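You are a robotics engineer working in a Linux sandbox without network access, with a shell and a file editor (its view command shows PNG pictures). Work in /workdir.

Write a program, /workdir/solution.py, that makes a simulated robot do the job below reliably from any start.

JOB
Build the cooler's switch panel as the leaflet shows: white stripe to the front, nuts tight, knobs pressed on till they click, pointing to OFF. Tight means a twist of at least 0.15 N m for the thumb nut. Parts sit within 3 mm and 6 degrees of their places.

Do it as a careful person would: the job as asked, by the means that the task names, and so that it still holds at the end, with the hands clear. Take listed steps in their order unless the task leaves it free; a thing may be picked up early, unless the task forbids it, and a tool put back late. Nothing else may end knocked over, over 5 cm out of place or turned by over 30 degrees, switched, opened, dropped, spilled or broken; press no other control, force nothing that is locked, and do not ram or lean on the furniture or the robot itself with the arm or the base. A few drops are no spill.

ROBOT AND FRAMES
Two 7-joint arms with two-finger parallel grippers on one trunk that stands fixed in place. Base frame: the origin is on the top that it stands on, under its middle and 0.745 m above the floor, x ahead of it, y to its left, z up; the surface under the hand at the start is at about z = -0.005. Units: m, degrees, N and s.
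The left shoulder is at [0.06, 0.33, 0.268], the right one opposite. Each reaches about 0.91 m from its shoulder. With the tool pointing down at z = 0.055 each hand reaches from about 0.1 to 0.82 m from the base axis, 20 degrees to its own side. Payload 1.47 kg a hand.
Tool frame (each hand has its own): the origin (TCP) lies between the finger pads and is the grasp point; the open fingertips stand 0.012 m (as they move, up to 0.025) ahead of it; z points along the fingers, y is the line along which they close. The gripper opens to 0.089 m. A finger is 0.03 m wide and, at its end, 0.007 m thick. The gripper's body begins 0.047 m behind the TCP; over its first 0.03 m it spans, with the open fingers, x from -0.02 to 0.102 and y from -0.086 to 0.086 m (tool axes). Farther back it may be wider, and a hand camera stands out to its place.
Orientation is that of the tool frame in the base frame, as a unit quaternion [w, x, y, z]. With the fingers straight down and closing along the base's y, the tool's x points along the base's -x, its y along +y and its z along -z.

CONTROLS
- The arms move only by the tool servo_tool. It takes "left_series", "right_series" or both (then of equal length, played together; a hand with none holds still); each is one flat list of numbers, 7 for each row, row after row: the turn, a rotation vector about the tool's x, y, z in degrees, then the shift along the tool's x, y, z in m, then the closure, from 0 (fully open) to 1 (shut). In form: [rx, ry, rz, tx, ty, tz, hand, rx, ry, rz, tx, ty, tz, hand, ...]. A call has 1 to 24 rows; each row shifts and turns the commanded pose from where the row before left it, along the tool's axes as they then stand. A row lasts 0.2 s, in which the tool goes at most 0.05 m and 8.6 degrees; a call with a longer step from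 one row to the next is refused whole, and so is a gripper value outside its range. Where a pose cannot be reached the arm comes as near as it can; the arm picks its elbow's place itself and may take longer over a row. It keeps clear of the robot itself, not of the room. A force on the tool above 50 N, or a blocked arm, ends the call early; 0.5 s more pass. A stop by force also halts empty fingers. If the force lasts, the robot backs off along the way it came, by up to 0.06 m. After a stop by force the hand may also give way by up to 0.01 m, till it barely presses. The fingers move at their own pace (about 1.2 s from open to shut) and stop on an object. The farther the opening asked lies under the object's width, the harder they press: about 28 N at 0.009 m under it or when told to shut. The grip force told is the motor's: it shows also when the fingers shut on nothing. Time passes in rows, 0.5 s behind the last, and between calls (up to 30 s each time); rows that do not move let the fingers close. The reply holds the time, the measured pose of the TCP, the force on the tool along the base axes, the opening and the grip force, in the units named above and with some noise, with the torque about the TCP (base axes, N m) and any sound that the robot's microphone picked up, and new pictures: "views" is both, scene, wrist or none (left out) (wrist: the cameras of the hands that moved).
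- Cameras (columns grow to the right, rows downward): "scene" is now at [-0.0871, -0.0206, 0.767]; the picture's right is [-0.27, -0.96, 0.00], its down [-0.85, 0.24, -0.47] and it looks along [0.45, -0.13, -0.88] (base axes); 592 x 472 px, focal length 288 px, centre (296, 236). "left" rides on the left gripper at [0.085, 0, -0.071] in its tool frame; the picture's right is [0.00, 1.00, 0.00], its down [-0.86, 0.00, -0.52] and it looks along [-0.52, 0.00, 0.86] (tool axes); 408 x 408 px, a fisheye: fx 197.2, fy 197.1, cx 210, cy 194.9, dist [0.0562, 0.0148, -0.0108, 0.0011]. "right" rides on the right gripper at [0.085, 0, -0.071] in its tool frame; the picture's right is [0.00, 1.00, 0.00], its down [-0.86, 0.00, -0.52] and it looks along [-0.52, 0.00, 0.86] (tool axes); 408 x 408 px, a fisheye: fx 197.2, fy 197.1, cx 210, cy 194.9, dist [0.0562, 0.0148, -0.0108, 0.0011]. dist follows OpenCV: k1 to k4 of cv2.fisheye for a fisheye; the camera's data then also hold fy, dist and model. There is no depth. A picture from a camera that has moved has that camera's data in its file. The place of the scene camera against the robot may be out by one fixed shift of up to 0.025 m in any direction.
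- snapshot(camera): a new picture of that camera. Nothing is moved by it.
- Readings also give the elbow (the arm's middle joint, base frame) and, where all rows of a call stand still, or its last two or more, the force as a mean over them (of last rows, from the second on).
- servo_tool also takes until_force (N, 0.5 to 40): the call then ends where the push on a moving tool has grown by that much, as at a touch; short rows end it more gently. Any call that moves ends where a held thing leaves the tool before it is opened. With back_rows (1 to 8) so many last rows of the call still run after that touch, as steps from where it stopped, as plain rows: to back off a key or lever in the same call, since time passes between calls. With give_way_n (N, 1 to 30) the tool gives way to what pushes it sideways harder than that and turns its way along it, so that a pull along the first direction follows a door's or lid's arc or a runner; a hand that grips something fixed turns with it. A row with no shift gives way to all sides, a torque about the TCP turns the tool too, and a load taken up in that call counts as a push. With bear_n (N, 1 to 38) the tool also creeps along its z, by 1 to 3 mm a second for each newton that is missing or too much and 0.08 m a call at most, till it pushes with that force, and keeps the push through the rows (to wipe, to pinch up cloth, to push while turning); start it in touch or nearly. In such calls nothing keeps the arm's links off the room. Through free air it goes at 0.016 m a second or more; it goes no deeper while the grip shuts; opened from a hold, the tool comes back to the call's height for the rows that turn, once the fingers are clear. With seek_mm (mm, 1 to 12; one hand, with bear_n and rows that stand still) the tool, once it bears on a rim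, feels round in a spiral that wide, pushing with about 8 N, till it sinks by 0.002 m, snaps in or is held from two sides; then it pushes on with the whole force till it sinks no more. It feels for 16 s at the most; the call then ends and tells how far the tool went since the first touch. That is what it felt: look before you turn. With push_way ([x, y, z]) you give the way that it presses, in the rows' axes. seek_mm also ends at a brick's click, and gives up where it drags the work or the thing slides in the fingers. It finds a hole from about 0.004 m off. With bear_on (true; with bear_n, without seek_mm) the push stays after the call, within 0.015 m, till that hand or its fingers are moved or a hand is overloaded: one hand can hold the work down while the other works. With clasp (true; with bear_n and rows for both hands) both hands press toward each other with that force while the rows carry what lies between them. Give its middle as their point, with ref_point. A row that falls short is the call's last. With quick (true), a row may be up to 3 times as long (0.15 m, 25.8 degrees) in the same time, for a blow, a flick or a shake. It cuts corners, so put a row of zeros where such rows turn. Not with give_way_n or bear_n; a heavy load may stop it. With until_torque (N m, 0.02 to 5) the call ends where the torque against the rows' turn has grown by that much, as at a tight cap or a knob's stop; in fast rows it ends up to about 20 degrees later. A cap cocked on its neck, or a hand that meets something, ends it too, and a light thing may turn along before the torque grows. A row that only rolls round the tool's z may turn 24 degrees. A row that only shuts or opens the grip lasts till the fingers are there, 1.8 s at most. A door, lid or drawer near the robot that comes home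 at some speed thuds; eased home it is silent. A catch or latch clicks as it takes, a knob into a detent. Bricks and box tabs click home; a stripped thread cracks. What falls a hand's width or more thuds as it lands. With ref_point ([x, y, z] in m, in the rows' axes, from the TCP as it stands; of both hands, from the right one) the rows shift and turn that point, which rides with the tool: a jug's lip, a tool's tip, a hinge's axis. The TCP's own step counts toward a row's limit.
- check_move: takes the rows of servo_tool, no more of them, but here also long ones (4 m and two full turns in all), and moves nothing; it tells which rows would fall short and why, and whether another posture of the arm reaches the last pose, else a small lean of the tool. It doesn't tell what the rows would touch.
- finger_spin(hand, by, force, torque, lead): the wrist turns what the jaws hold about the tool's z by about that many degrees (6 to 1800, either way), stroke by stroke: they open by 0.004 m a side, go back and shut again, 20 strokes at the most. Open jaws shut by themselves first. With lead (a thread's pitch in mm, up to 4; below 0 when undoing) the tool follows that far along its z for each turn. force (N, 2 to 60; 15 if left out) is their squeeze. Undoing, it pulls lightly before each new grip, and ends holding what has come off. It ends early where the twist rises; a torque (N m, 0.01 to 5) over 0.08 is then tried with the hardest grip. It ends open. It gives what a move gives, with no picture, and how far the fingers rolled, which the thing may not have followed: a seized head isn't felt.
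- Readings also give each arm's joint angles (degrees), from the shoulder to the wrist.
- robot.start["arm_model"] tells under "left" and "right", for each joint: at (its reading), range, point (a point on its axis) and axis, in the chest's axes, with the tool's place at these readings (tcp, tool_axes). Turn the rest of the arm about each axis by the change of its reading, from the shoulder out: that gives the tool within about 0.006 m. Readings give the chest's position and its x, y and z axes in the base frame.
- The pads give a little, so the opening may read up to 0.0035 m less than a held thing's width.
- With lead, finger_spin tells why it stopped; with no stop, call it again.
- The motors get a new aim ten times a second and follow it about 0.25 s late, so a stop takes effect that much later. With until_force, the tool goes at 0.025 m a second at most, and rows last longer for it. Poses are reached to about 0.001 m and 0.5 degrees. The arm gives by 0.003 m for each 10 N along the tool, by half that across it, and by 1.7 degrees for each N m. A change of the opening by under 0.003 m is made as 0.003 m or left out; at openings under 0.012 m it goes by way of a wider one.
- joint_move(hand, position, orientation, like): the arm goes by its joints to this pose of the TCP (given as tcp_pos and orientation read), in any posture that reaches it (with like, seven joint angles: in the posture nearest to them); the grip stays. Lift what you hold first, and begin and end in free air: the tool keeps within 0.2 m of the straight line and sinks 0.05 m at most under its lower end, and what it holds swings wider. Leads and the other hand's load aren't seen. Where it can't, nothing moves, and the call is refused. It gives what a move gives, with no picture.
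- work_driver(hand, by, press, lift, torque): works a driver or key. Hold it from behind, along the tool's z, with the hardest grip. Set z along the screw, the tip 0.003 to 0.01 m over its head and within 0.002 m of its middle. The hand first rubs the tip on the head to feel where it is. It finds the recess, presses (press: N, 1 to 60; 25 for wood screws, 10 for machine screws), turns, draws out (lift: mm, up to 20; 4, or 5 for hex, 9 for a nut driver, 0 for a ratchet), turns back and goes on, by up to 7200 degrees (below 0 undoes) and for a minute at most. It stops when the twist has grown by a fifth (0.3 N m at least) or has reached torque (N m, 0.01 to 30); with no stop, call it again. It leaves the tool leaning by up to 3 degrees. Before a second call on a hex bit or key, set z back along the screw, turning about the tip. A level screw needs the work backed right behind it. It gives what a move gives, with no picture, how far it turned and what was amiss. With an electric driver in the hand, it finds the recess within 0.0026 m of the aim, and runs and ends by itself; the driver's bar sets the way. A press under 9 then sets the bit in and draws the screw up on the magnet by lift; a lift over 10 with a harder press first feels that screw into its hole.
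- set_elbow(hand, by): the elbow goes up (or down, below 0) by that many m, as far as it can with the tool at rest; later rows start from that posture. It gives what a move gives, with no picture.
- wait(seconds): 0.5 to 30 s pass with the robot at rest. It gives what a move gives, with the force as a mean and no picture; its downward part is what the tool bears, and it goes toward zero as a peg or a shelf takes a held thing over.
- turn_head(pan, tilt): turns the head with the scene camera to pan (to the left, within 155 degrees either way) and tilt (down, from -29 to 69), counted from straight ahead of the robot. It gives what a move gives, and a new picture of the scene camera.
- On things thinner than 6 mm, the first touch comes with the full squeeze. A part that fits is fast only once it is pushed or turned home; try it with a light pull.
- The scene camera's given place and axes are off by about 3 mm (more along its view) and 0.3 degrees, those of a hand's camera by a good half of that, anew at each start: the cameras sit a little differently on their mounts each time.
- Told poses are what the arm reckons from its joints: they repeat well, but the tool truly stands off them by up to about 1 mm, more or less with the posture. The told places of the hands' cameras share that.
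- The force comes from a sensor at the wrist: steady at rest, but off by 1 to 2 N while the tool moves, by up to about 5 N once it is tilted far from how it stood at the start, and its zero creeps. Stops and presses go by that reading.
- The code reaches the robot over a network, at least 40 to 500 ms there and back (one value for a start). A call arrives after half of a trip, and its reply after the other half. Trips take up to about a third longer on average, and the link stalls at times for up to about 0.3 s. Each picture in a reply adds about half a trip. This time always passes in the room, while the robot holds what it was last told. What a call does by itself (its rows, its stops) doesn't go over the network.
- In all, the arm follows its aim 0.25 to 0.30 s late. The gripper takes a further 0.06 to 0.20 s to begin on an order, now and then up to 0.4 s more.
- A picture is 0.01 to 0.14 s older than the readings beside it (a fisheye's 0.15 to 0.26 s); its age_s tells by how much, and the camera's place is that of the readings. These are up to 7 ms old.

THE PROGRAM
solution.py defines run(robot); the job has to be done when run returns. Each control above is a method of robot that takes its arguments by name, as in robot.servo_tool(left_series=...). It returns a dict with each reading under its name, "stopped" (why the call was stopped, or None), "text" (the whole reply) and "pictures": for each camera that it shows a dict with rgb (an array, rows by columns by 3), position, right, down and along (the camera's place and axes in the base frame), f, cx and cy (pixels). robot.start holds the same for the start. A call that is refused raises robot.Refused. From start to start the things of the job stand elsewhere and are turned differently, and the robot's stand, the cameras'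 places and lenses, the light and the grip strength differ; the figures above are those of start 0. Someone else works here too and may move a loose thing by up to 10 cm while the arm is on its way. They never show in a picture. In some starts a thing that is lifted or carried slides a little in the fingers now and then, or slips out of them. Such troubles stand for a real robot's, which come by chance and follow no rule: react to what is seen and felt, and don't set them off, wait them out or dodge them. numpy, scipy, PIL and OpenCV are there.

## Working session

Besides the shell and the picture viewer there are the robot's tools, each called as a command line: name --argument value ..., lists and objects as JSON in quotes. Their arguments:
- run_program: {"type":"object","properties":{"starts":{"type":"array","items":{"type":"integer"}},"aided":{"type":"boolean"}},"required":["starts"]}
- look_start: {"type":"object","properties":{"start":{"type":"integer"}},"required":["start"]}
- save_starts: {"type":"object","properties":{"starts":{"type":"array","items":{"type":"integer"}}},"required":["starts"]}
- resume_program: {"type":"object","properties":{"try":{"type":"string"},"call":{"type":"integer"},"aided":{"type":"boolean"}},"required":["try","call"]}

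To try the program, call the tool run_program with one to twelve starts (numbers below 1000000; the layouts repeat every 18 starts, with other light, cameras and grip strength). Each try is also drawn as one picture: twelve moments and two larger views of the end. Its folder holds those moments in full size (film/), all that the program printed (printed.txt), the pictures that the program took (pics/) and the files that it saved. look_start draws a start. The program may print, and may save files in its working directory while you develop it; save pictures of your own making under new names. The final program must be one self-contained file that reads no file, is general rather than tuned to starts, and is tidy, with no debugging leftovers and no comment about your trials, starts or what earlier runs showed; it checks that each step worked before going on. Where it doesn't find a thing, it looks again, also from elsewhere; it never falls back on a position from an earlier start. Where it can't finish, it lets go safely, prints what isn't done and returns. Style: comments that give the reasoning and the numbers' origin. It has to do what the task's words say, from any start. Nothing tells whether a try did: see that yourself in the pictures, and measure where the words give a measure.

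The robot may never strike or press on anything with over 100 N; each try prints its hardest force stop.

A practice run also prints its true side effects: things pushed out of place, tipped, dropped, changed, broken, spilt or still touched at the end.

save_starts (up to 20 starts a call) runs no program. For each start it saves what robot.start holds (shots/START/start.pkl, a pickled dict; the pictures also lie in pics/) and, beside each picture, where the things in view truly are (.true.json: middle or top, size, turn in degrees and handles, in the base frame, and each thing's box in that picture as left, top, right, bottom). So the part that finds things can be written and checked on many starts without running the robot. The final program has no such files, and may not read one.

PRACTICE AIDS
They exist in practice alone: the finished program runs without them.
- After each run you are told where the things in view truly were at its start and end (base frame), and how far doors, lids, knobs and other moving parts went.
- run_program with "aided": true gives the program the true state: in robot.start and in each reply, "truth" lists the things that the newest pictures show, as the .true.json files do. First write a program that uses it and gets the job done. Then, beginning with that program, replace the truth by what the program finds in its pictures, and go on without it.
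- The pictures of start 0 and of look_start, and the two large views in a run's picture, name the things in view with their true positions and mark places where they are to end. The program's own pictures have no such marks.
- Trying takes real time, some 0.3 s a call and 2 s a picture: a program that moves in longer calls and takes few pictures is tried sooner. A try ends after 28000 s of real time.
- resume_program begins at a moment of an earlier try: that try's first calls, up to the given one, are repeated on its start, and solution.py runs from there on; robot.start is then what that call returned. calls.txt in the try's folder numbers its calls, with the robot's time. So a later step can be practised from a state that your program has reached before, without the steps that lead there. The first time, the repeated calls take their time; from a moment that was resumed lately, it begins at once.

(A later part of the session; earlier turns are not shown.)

View /tmp/m0.png

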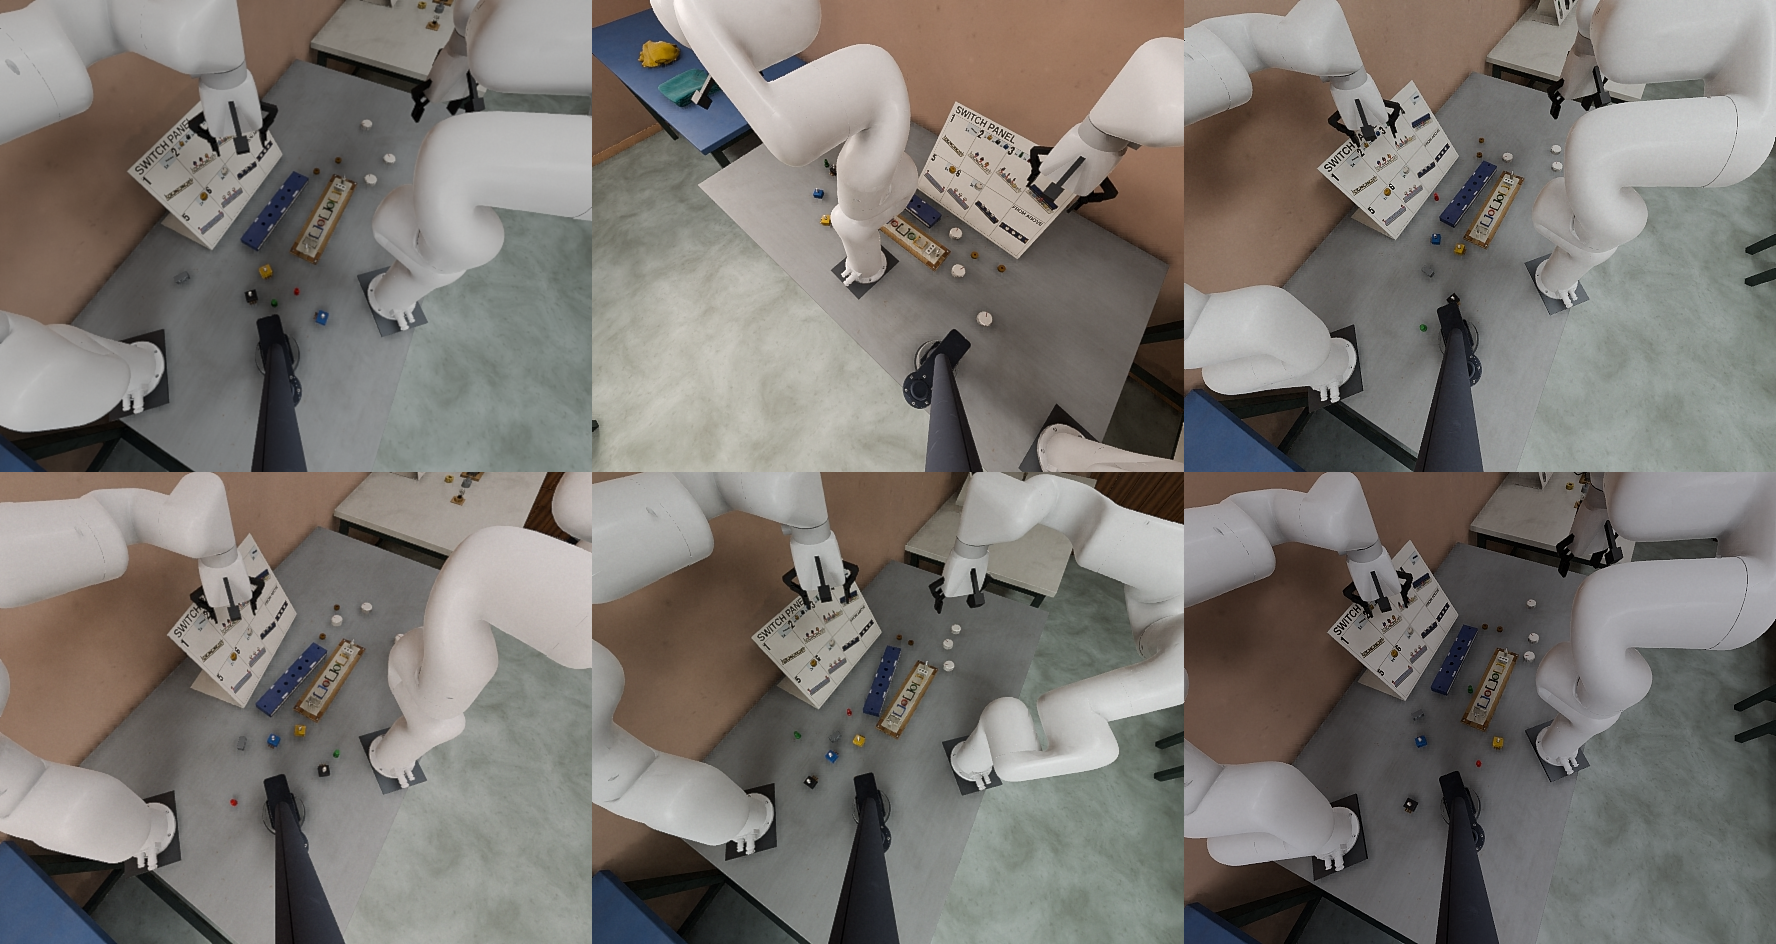

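View /tmp/m1.png

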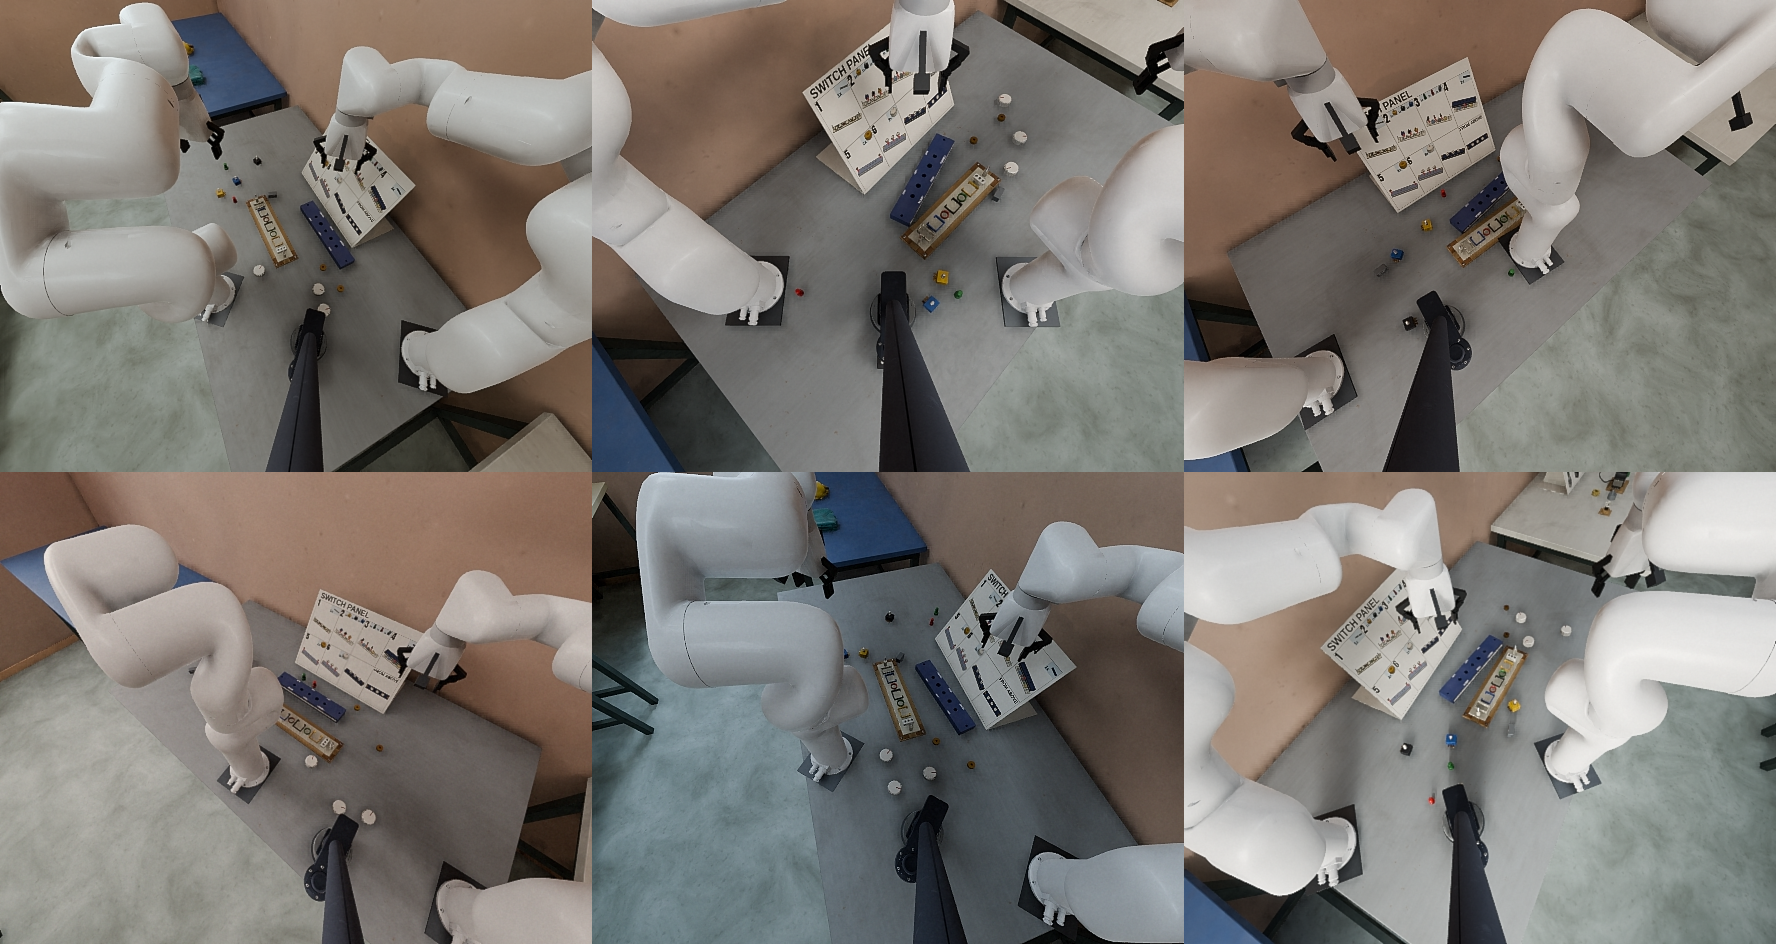

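View /tmp/m2.png

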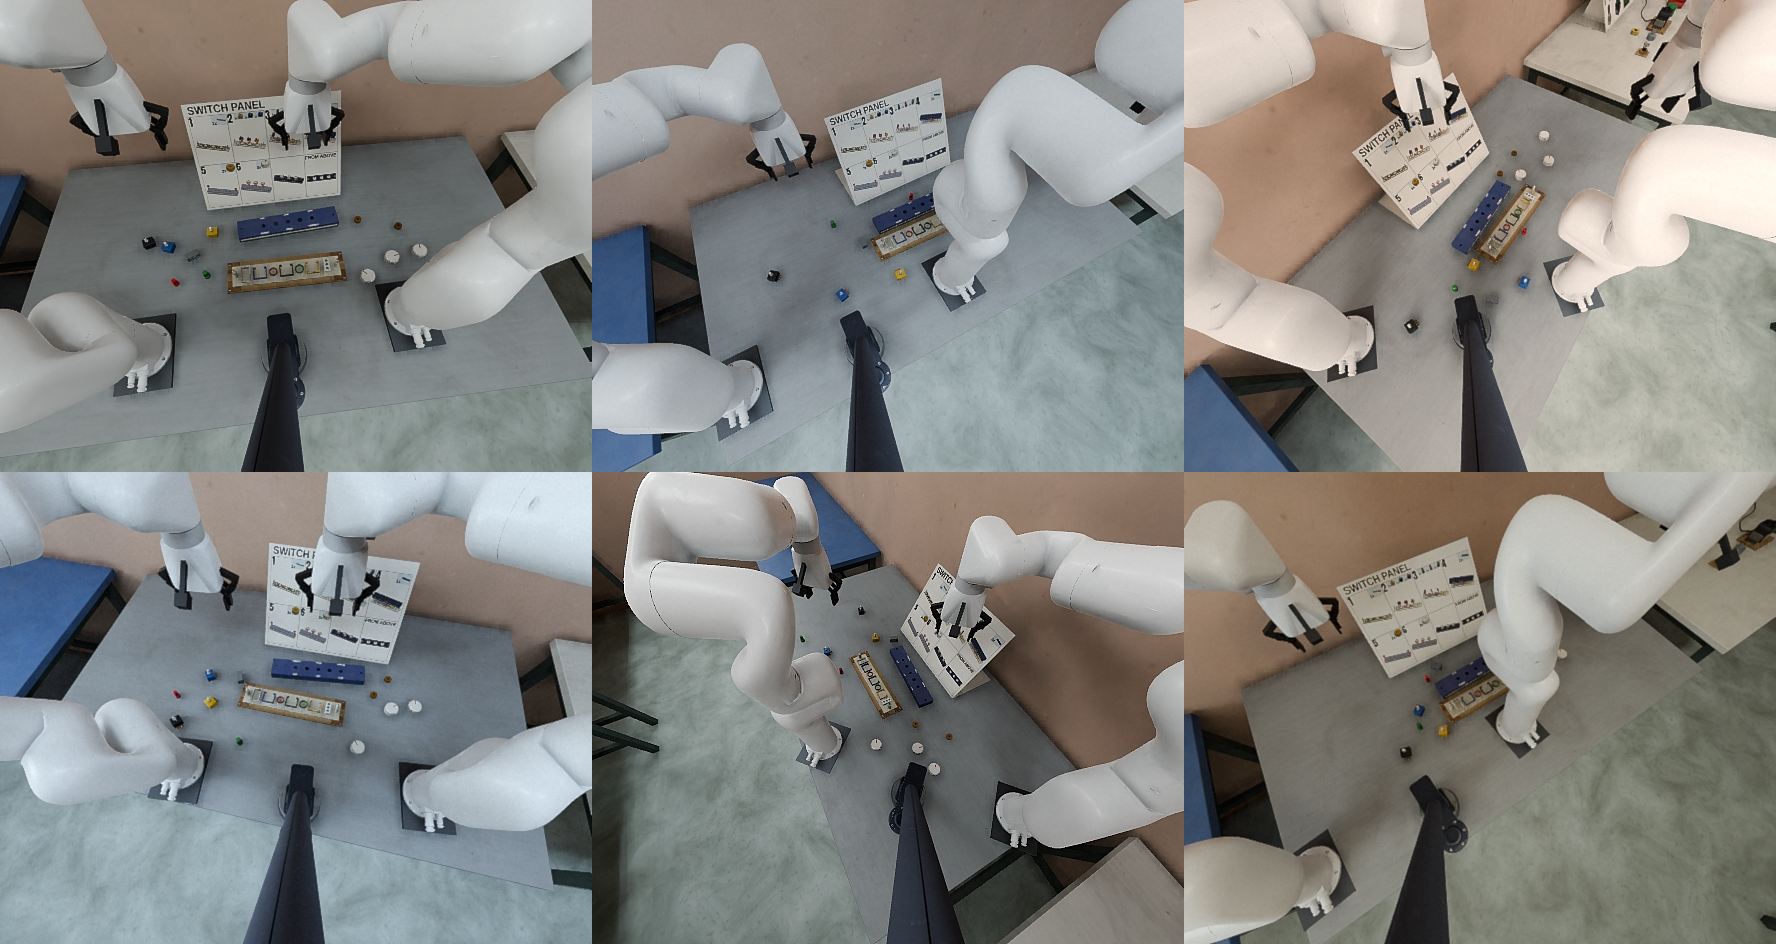

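```bash
mkdir -p /workdir/dev; cd /workdir/dev; cat > base0.py <<'E'
import numpy as np, pickle
from scipy.spatial.transform import Rotation as Rot

def quat_R(q): return Rot.from_quat([q[1],q[2],q[3],q[0]]).as_matrix()
def Rz(a): return Rot.from_euler('z',a,degrees=True).as_matrix()
def down(yaw=0,pitch=0):
    # pitch>0: fingers lean forward (away from the camera side)
    return Rz(yaw)@Rot.from_euler('y',-pitch,degrees=True).as_matrix()@np.diag([-1.,1,-1])
CAM=np.array([0.085,0,-0.071])
class Arm:
    def __init__(s,robot,name):
        s.r=robot;s.n=name;s.take(robot.start);s.g=0.0 if s.last[name+'_finger_gap']>0.085 else 1.0
    def take(s,r):
        s.last=r;s.p=np.array(r[s.n+'_tcp_pos']);s.R=quat_R(r[s.n+'_orientation']);return r
    def rows(s,p,R,step=0.045,p0=None,R0=None):
        p0=s.p if p0 is None else p0;R0=s.R if R0 is None else R0
        rv=Rot.from_matrix(R0.T@R).as_rotvec()
        n=int(max(1,np.ceil(np.linalg.norm(p-p0)/step),np.ceil(np.degrees(np.linalg.norm(rv))/8)))
        out=[];Rc=R0
        for i in range(n):
            out.append(list(np.degrees(rv/n))+list(Rc.T@((p-p0)/n))+[s.g]);Rc=Rc@Rot.from_rotvec(rv/n).as_matrix()
        return out
    def servo(s,rows,**k):
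        return s.take(s.r.servo_tool(**{s.n+'_series':[float(x) for r in rows for x in r]},**k))
    def go(s,p,R=None,step=0.045,**k):
        p=np.array(p,float);R=s.R if R is None else R
        rows=s.rows(p,R,step)
        for i in range(0,len(rows),24):
            r=s.servo(rows[i:i+24],**k)
            if r['stopped']:break
        print(s.n,'go',p.round(4),'->',s.p,'ang',round(np.degrees(Rot.from_matrix(s.R.T@R).magnitude()),2),'F',r[s.n+'_wrist_force'],r['stopped'],'t',r['time'])
        return r
    def grip(s,gap):
        s.g=float(np.clip(1-gap/0.089,0,1));r=s.servo([[0]*6+[s.g]])
        print(s.n,'grip',gap,r[s.n+'_finger_gap'],r[s.n+'_grasp_force'],r[s.n+'_wrist_force'],s.p);return r
    def snap(s):
        return s.r.snapshot(camera=s.n)
    def cam_at(s,c,R):
        s.go(np.array(c)-R@CAM,R);return s.snap()
def truth(r):
    return r['truth']
E
cat > e1.py <<'E'
def run(robot):
    print(robot.start.get('truth'))
    print([m for m in dir(robot) if not m.startswith('_')])
    L=Arm(robot,'left');R=Arm(robot,'right')
    L.go([0.3,0.4,0.3])
    R.go([0.35,-0.1,0.3],down(0,0))
    n=np.array([-0.85,0,0.53]);up=np.array([0.53,0,0.85]);c=np.array([0.53,-0.027,0.125])
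    r=R.cam_at(c+0.25*n,down(0,20));print(r['text']);print(R.last['text']);print(r.keys())
    for v in (0.05,-0.07):
        for y in (0.15,0.05,-0.05,-0.15):
            R.cam_at(c+0.15*n+v*up+[0,y,0],down(0,35))
    R.go([0.3,-0.1,0.2],down(0,0))
    for y in (0.08,-0.033,-0.14):
        R.cam_at([0.2,y,0.16],down(0,0))
    for y in (-0.16,-0.056,0.05):
        R.cam_at([0.3,y,0.13],down(0,0))
    R.cam_at([0.32,-0.3,0.12],down(0,0))
    R.cam_at([0.2,-0.3,0.13],down(0,0))
    R.go([0.35,-0.4,0.2])
    for p in ([0.3,0.3],[0.3,0.19],[0.2,0.22]):
        L.cam_at(p+[0.14],down(0,0))
E
cat base0.py e1.py > ../solution.py
```

```text
(no output)
```

run_program --starts '[12]' --aided true

```text
start 12: the program ran to its end; ended at 45 s after 44 calls; force stops 0; side effects: none; picture: runs/002_start12/film.png
truly, at the start (base frame, m): blue switch middle [0.338, 0.291, 0.011], turned -111.0 degrees; black switch middle [0.36, 0.351, 0.011], turned -73.0 degrees; yellow switch middle [0.369, 0.167, 0.011], turned -92.0 degrees; capacitor middle [0.299, 0.224, 0.001], turned 23.0 degrees; pilot lamp middle [0.223, 0.268, 0.006], turned 134.0 degrees; fuse holder middle [0.234, 0.185, 0.007], turned 6.0 degrees; face plate middle [0.361, -0.056, 0.004], turned -88.0 degrees; thumb nut middle [0.347, -0.266, -0.002], turned 10.0 degrees; thumb nut middle [0.308, -0.38, -0.002], turned 3.0 degrees; pointer knob middle [0.167, -0.25, 0.0], turned -49.0 degrees; pointer knob middle [0.212, -0.332, 0.0], turned -174.0 degrees; pointer knob middle [0.22, -0.415, 0.0], turned -95.0 degrees; panel leaflet middle [0.547, -0.027, 0.124], turned -90.0 degrees; panel chassis middle [0.214, -0.033, 0.021], turned -92.0 degrees
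truly, at the end (base frame, m): blue switch middle [0.338, 0.291, 0.011], turned -111.0 degrees; black switch middle [0.36, 0.351, 0.011], turned -73.0 degrees; yellow switch middle [0.369, 0.167, 0.011], turned -92.0 degrees; capacitor middle [0.299, 0.224, 0.001], turned 23.0 degrees; pilot lamp middle [0.223, 0.268, 0.006], turned 134.0 degrees; fuse holder middle [0.234, 0.185, 0.007], turned 6.0 degrees; face plate middle [0.361, -0.056, 0.004], turned -88.0 degrees; thumb nut middle [0.347, -0.266, -0.002], turned 10.0 degrees; thumb nut middle [0.308, -0.38, -0.002], turned 3.0 degrees; pointer knob middle [0.167, -0.25, 0.0], turned -49.0 degrees; pointer knob middle [0.212, -0.332, 0.0], turned -174.0 degrees; pointer knob middle [0.22, -0.415, 0.0], turned -95.0 degrees; panel chassis middle [0.214, -0.033, 0.021], turned -92.0 degrees; panel leaflet middle [0.547, -0.027, 0.124], turned -90.0 degrees
1, 0.01]
right_finger_gap: 0.0887
right_grasp_force: 0.0
right_joint angles: [31.9, -8.0, 12.6, 131.7, -17.7, 43.4, -123.9]
right_elbow: [0.063, -0.315, 0.565]
right joints allow a turn about the tool's z of: [350.0, -50.0]
chest position: [-0.0002, -0.0001, 0.2681]
chest axes: [[1.0, 0.0, 0.0], [0.0, 1.0, 0.0], [0.0, 0.0, 1.0]]
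head pan, tilt: [-8.4, 61.3]
dict_keys(['stopped', 'text', 'taken', 'truth', 'pictures'])
right go [0.5394 0.123  0.2376] -> [0.5393 0.123  0.2384] ang 0.31 F [-0.2, 0.2, 0.0] None t 6.7
right go [0.5394 0.023  0.2376] -> [0.5393 0.0234 0.2379] ang 0.31 F [-0.2, 0.2, 0.3] None t 8.8
right go [ 0.5394 -0.077   0.2376] -> [ 0.5396 -0.0775  0.2374] ang 0.34 F [-0.3, 0.0, 0.1] None t 10.1
right go [ 0.5394 -0.177   0.2376] -> [ 0.5387 -0.1763  0.2378] ang 0.49 F [-0.7, -0.3, 0.1] None t 11.4
right go [0.4758 0.123  0.1356] -> [0.4766 0.1224 0.1367] ang 0.12 F [-0.8, 0.0, 0.1] None t 14.4
right go [0.4758 0.023  0.1356] -> [0.4756 0.0243 0.135 ] ang 0.12 F [-0.2, 0.0, 0.2] None t 16.5
right go [ 0.4758 -0.077   0.1356] -> [ 0.4759 -0.0777  0.136 ] ang 0.13 F [-0.3, -0.1, 0.2] None t 17.9
right go [ 0.4758 -0.177   0.1356] -> [ 0.4754 -0.1761  0.1362] ang 0.06 F [-0.2, 0.1, 0.3] None t 19.2
right go [ 0.3 -0.1  0.2] -> [ 0.301  -0.1011  0.1992] ang 0.34 F [-0.2, -0.1, -0.1] None t 21.8
right go [0.285 0.08  0.089] -> [0.2851 0.081  0.0892] ang 0.38 F [0.0, -0.2, -0.1] None t 23.5
right go [ 0.285 -0.033  0.089] -> [ 0.2839 -0.0325  0.0892] ang 0.38 F [0.0, 0.2, 0.3] None t 25.6
right go [ 0.285 -0.14   0.089] -> [ 0.2848 -0.1404  0.0891] ang 0.51 F [0.1, 0.4, 0.1] None t 26.9
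right go [ 0.385 -0.16   0.059] -> [ 0.3848 -0.1611  0.0593] ang 0.58 F [-0.1, -0.3, 0.0] None t 29.0
right go [ 0.385 -0.056  0.059] -> [ 0.3855 -0.0569  0.0586] ang 0.38 F [0.0, 0.1, -0.1] None t 31.0
right go [0.385 0.05  0.059] -> [0.3847 0.0511 0.0597] ang 0.16 F [0.3, 0.4, 0.2] None t 32.3
right go [ 0.405 -0.3    0.049] -> [ 0.4045 -0.3001  0.0488] ang 0.11 F [0.0, 0.0, 0.2] None t 35.4
right go [ 0.285 -0.3    0.059] -> [ 0.2847 -0.2998  0.0586] ang 0.16 F [0.2, -0.1, -0.1] None t 36.8
right go [ 0.35 -0.4   0.2 ] -> [ 0.3498 -0.3997  0.2004] ang 0.26 F [0.1, 0.0, -0.1] None t 38.5
left go [0.385 0.3   0.069] -> [0.3842 0.3003 0.0696] ang 0.38 F [-0.1, 0.0, 0.0] None t 40.3
left go [0.385 0.19  0.069] -> [0.3859 0.1911 0.0684] ang 0.49 F [0.0, 0.3, 0.2] None t 42.4
left go [0.285 0.22  0.069] -> [0.2848 0.2178 0.0693] ang 0.16 F [0.3, -0.1, 0.1] None t 44.5
```

```bash
cd /workdir/runs/002_start12; ls . pics; head -c 5000 printed.txt | tail -c 2800; head -5 calls.txt
cat > /workdir/dev/vt.py <<'E'
import numpy as np, json, cv2, glob, os
from PIL import Image
def load(f):
    d=json.load(open(f[:-4]+'.json'));d={k:(np.array(v) if isinstance(v,list) else v) for k,v in d.items()}
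    d['rgb']=np.array(Image.open(f).convert('RGB'));d['file']=f;return d
def project(pic,P):
    Q=(np.asarray(P,float)-pic['position']);x=Q@pic['right'];y=Q@pic['down'];z=Q@pic['along']
    if 'dist' in pic:
        r=np.hypot(x,y)+1e-12;t=np.arctan2(r,z);k=pic['dist'];t2=t*t
        td=t*(1+t2*(k[0]+t2*(k[1]+t2*(k[2]+t2*k[3]))))
        return np.stack([pic['cx']+pic['f']*td*x/r,pic['cy']+pic['fy']*td*y/r],-1)
    return np.stack([pic['cx']+pic['f']*x/z,pic['cy']+pic['f']*y/z],-1)
def ortho(pic,c,u,v,w,h,res):
    a,b=np.meshgrid((np.arange(int(w/res))*res-w/2),(np.arange(int(h/res))*res-h/2))
    P=np.array(c)+a[...,None]*np.array(u)+b[...,None]*np.array(v)
    uv=project(pic,P).astype(np.float32)
    return cv2.remap(pic['rgb'],uv[...,0],uv[...,1],cv2.INTER_CUBIC)
def tile(ims,n,out,scale=1):
    ims=[cv2.resize(i,None,fx=scale,fy=scale,interpolation=cv2.INTER_CUBIC if scale>1 else cv2.INTER_AREA) for i in ims]
    H=max(i.shape[0] for i in ims);W=max(i.shape[1] for i in ims)
    ims=[np.pad(i,((0,H-i.shape[0]),(0,W-i.shape[1]),(0,0))) for i in ims]
    while len(ims)%n: ims.append(ims[0]*0)
    Image.fromarray(np.vstack([np.hstack(ims[i:i+n]) for i in range(0,len(ims),n)])).save(out)
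def pics(run): return sorted(glob.glob(f'/workdir/runs/{run}*/pics/*.png'))
E
cd /workdir/dev; python3 -c "
from vt import *
P=[load(f) for f in pics('002')];print([p['file'][-14:] for p in P])
P=[p for p in P if '000_' not in p['file']]
tile([p['rgb'][:330] for p in P[1:5]],2,'/tmp/a.png',2.2)
tile([p['rgb'][:330] for p in P[5:9]],2,'/tmp/b.png',2.2)
"
```

```text
.:
calls.txt
film
film.png
pics
printed.txt
solution.py

pics:
000_left.json
000_left.png
000_right.json
000_right.png
000_scene.json
000_scene.png
004_right.json
004_right.png
007_right.json
007_right.png
009_right.json
009_right.png
011_right.json
011_right.png
013_right.json
013_right.png
016_right.json
016_right.png
018_right.json
018_right.png
020_right.json
020_right.png
022_right.json
022_right.png
026_right.json
026_right.png
028_right.json
028_right.png
031_right.json
031_right.png
033_right.json
033_right.png
035_right.json
035_right.png
038_right.json
038_right.png
040_right.json
040_right.png
042_right.json
042_right.png
046_left.json
046_left.png
048_left.json
048_left.png
051_left.json
051_left.png
0.1, 0.0, 0.2] None t 3.1
right go [ 0.4217 -0.027   0.2199] -> [ 0.422  -0.0269  0.2196] ang 0.47 F [-0.2, -0.2, 0.4] None t 4.3
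taken
time: 4.3
left_tcp_pos: [0.2998, 0.4, 0.2993]
left_orientation: [0.0, -0.001, 1.0, 0.0]
left_wrist_force: [0.1, 0.0, 0.2]
left_torque: [0.0, 0.01, -0.01]
left_finger_gap: 0.0887
left_grasp_force: 0.1
left_joint angles: [36.7, -58.9, -31.9, 140.9, -27.0, 93.3, -162.7]
left_elbow: [-0.1059, 0.488, 0.4571]
right_tcp_pos: [0.422, -0.0269, 0.2196]
right_orientation: [0.17, 0.0, 0.985, -0.002]
right_wrist_force: [-0.2, -0.2, 0.4]
right_torque: [0.03, -0.01, 0.01]
right_finger_gap: 0.0887
right_grasp_force: 0.0
right_joint angles: [31.9, -8.0, 12.6, 131.7, -17.7, 43.4, -123.9]
right_elbow: [0.063, -0.315, 0.565]
right joints allow a turn about the tool's z of: [350.0, -50.0]
chest position: [-0.0002, -0.0001, 0.2681]
chest axes: [[1.0, 0.0, 0.0], [0.0, 1.0, 0.0], [0.0, 0.0, 1.0]]
head pan, tilt: [-8.4, 61.3]
dict_keys(['stopped', 'text', 'taken', 'truth', 'pictures'])
right go [0.5394 0.123  0.2376] -> [0.5393 0.123  0.2384] ang 0.31 F [-0.2, 0.2, 0.0] None t 6.7
right go [0.5394 0.023  0.2376] -> [0.5393 0.0234 0.2379] ang 0.31 F [-0.2, 0.2, 0.3] None t 8.8
right go [ 0.5394 -0.077   0.2376] -> [ 0.5396 -0.0775  0.2374] ang 0.34 F [-0.3, 0.0, 0.1] None t 10.1
right go [ 0.5394 -0.177   0.2376] -> [ 0.5387 -0.1763  0.2378] ang 0.49 F [-0.7, -0.3, 0.1] None t 11.4
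right go [0.4758 0.123  0.1356] -> [0.4766 0.1224 0.1367] ang 0.12 F [-0.8, 0.0, 0.1] None t 14.4
right go [0.4758 0.023  0.1356] -> [0.4756 0.0243 0.135 ] ang 0.12 F [-0.2, 0.0, 0.2] None t 16.5
right go [ 0.4758 -0.077   0.1356] -> [ 0.4759 -0.0777  0.136 ] ang 0.13 F [-0.3, -0.1, 0.2] None t 17.9
right go [ 0.4758 -0.177   0.1356] -> [ 0.4754 -0.1761  0.1362] ang 0.06 F [-0.2, 0.1, 0.3] None t 19.2
right go [ 0.3 -0.1  0.2] -> [ 0.301  -0.1011  0.1992] ang 0.34 F [-0.2, -0.1, -0.1] None t 21.8
right go [0.285 0.08  0.089] -> [0.2851 0.081  0.0892] ang 0.38 F [0.0, -0.2, -0.1] None t 23.5
right go [ 0.285 -0.033  0.089] -> [ 0.2839 -0.0325  0.0892] ang 0.38 F [0.0, 0.2, 0.3] None t 25.6
right go [ 0.285 -0.14   0.089] -> [ 0.2848 -0.1404  0.0891] ang 0.51 F [0.1, 0.4, 0.1] None t 26.9
right go [ 0.385 -0.16   0.059] -> [ 0.3848 -0.1611  0.0593] ang 0.58 F [-0.1, -0.3, 0.0] None t 29.0
right go [ 0.385 -0.056  0.059] -> [ 0.3855 -0.0569  0.0586] ang 0.38 F [0.0, 0.1, -0.1] None t 31.0
right go [0.385 0.05  0.059] -> [0.3847 0.0511 0.0597] ang 0.16 F [0.3, 0.4, 0.2] None t 32.3
right go [ 0.405 -0.3    0.049] -> [ 0.4045 -0.3001  0.0488] ang 0.11 F [0.0, 0.0, 0.2] None t 35.4
right go [ 0.285 -0.3    0.059] -> [ 0.2847 -0.2998  0.0586] ang 0.16 F [0.2, -0.1, -0.1] None t 36.8
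right go [ 0.35 -0.4   0.2 ] -> [ 0.3498 -0.3997  0.2004] ang 0.26 F [0.1, 0.0, -0.1] None1 1.7 s servo_tool
2 3.1 s servo_tool
3 4.3 s servo_tool
4 4.3 s snapshot
5 6.7 s servo_tool
['s/000_left.png', '/000_right.png', '/000_scene.png', '/004_right.png', '/007_right.png', '/009_right.png', '/011_right.png', '/013_right.png', '/016_right.png', '/018_right.png', '/020_right.png', '/022_right.png', '/026_right.png', '/028_right.png', '/031_right.png', '/033_right.png', '/035_right.png', '/038_right.png', '/040_right.png', '/042_right.png', 's/046_left.png', 's/048_left.png', 's/051_left.png']
```

View /tmp/a.png

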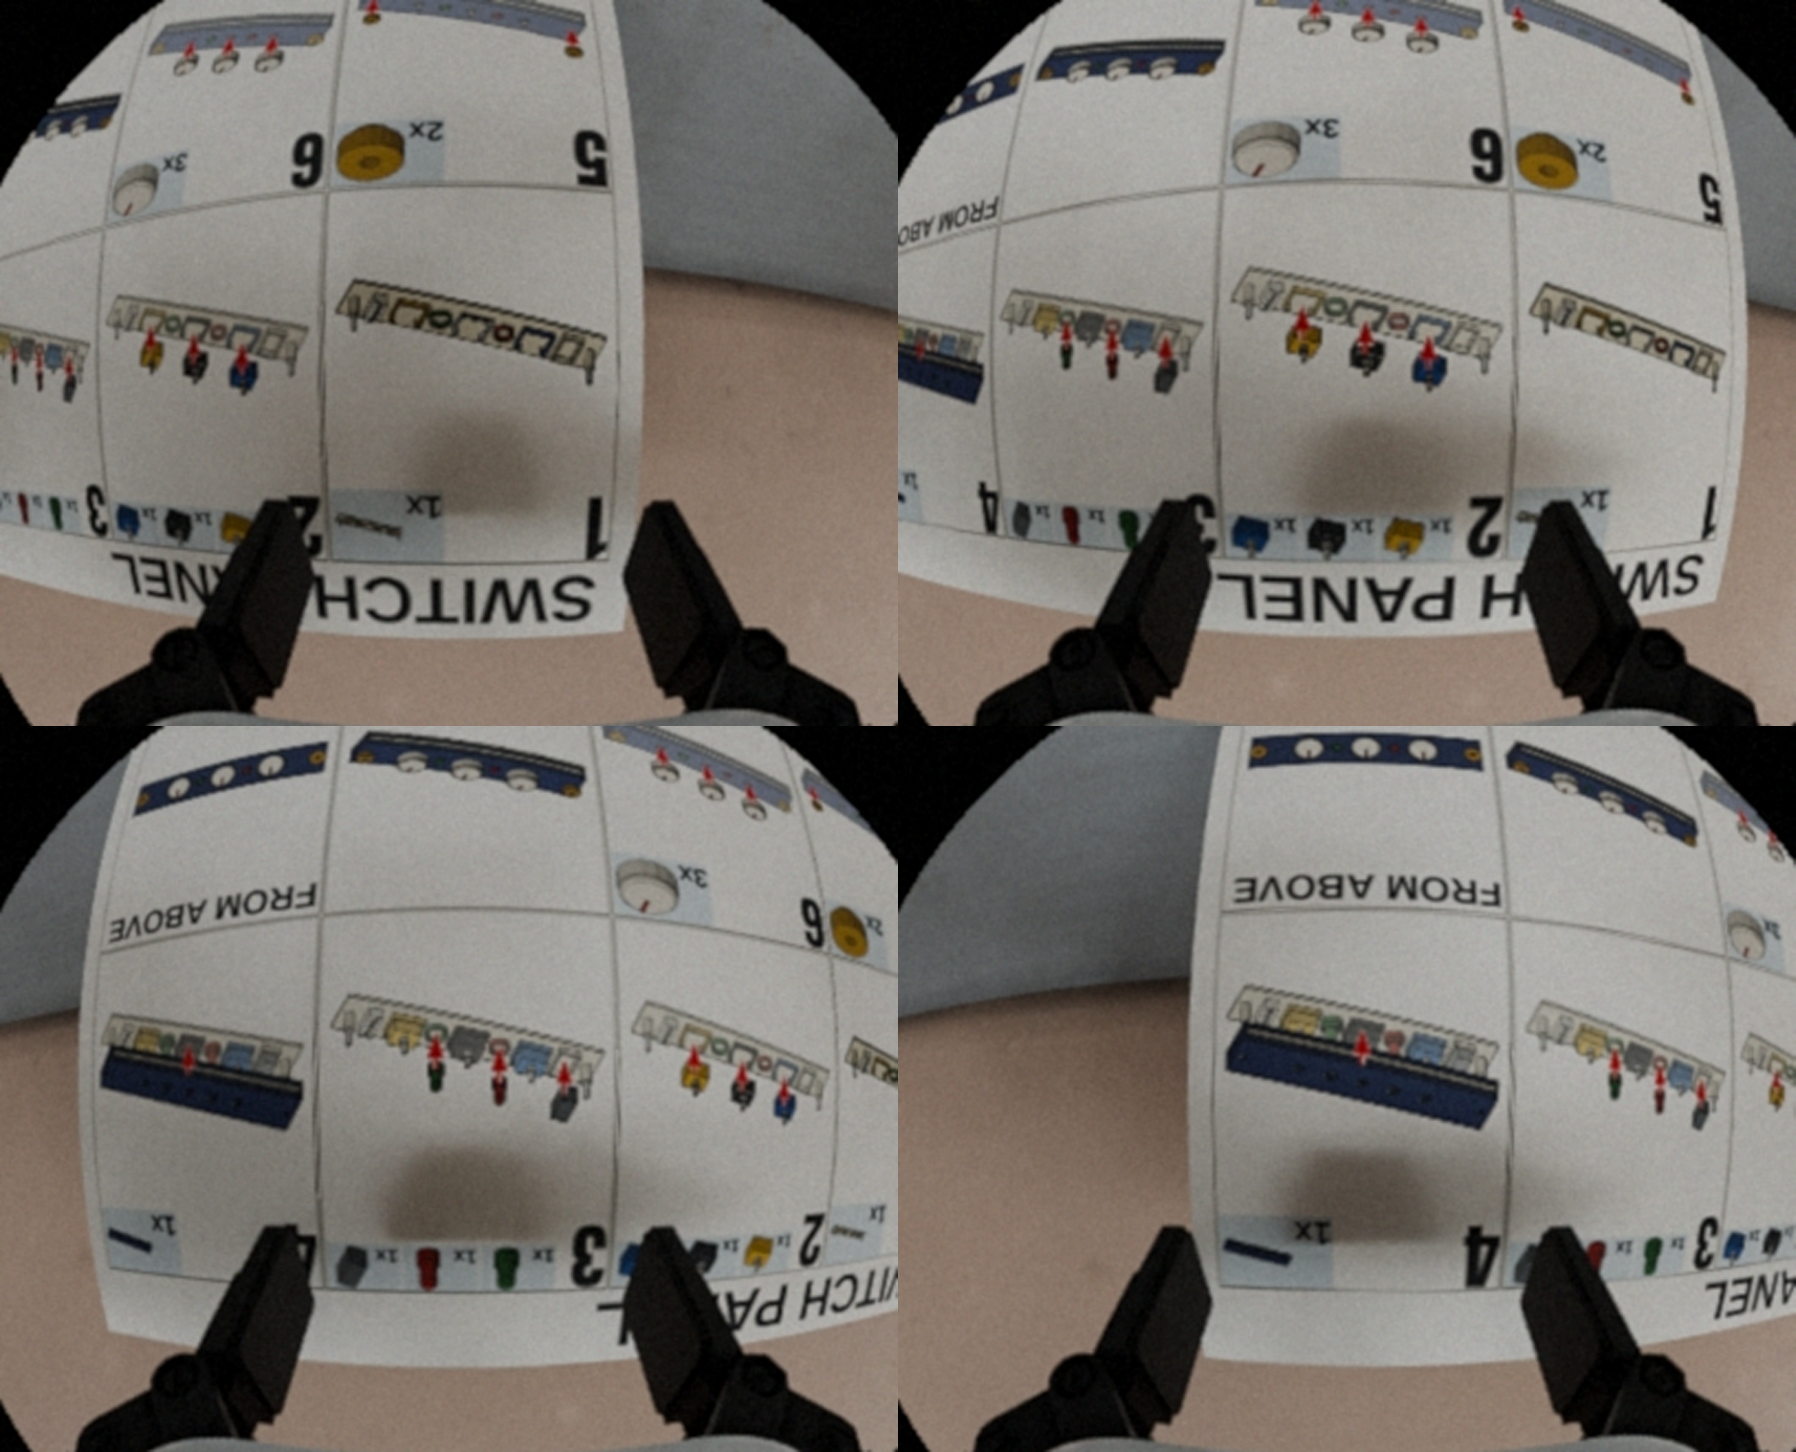

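```bash
cd /workdir/dev; python3 -c "
from vt import *
P=[load(f) for f in pics('002')]
P=[p for p in P if '000_' not in p['file']]
tile([p['rgb'][90:270,120:300][::-1,::-1] for p in P[5:9]],4,'/tmp/b.png',2.5)
tile([p['rgb'][:240,40:380][::-1,::-1] for p in P[9:15]],2,'/tmp/c.png',2.4)
tile([p['rgb'][:240,40:380][::-1,::-1] for p in P[15:20]],2,'/tmp/d.png',2.4)
"
```

```text
(no output)
```

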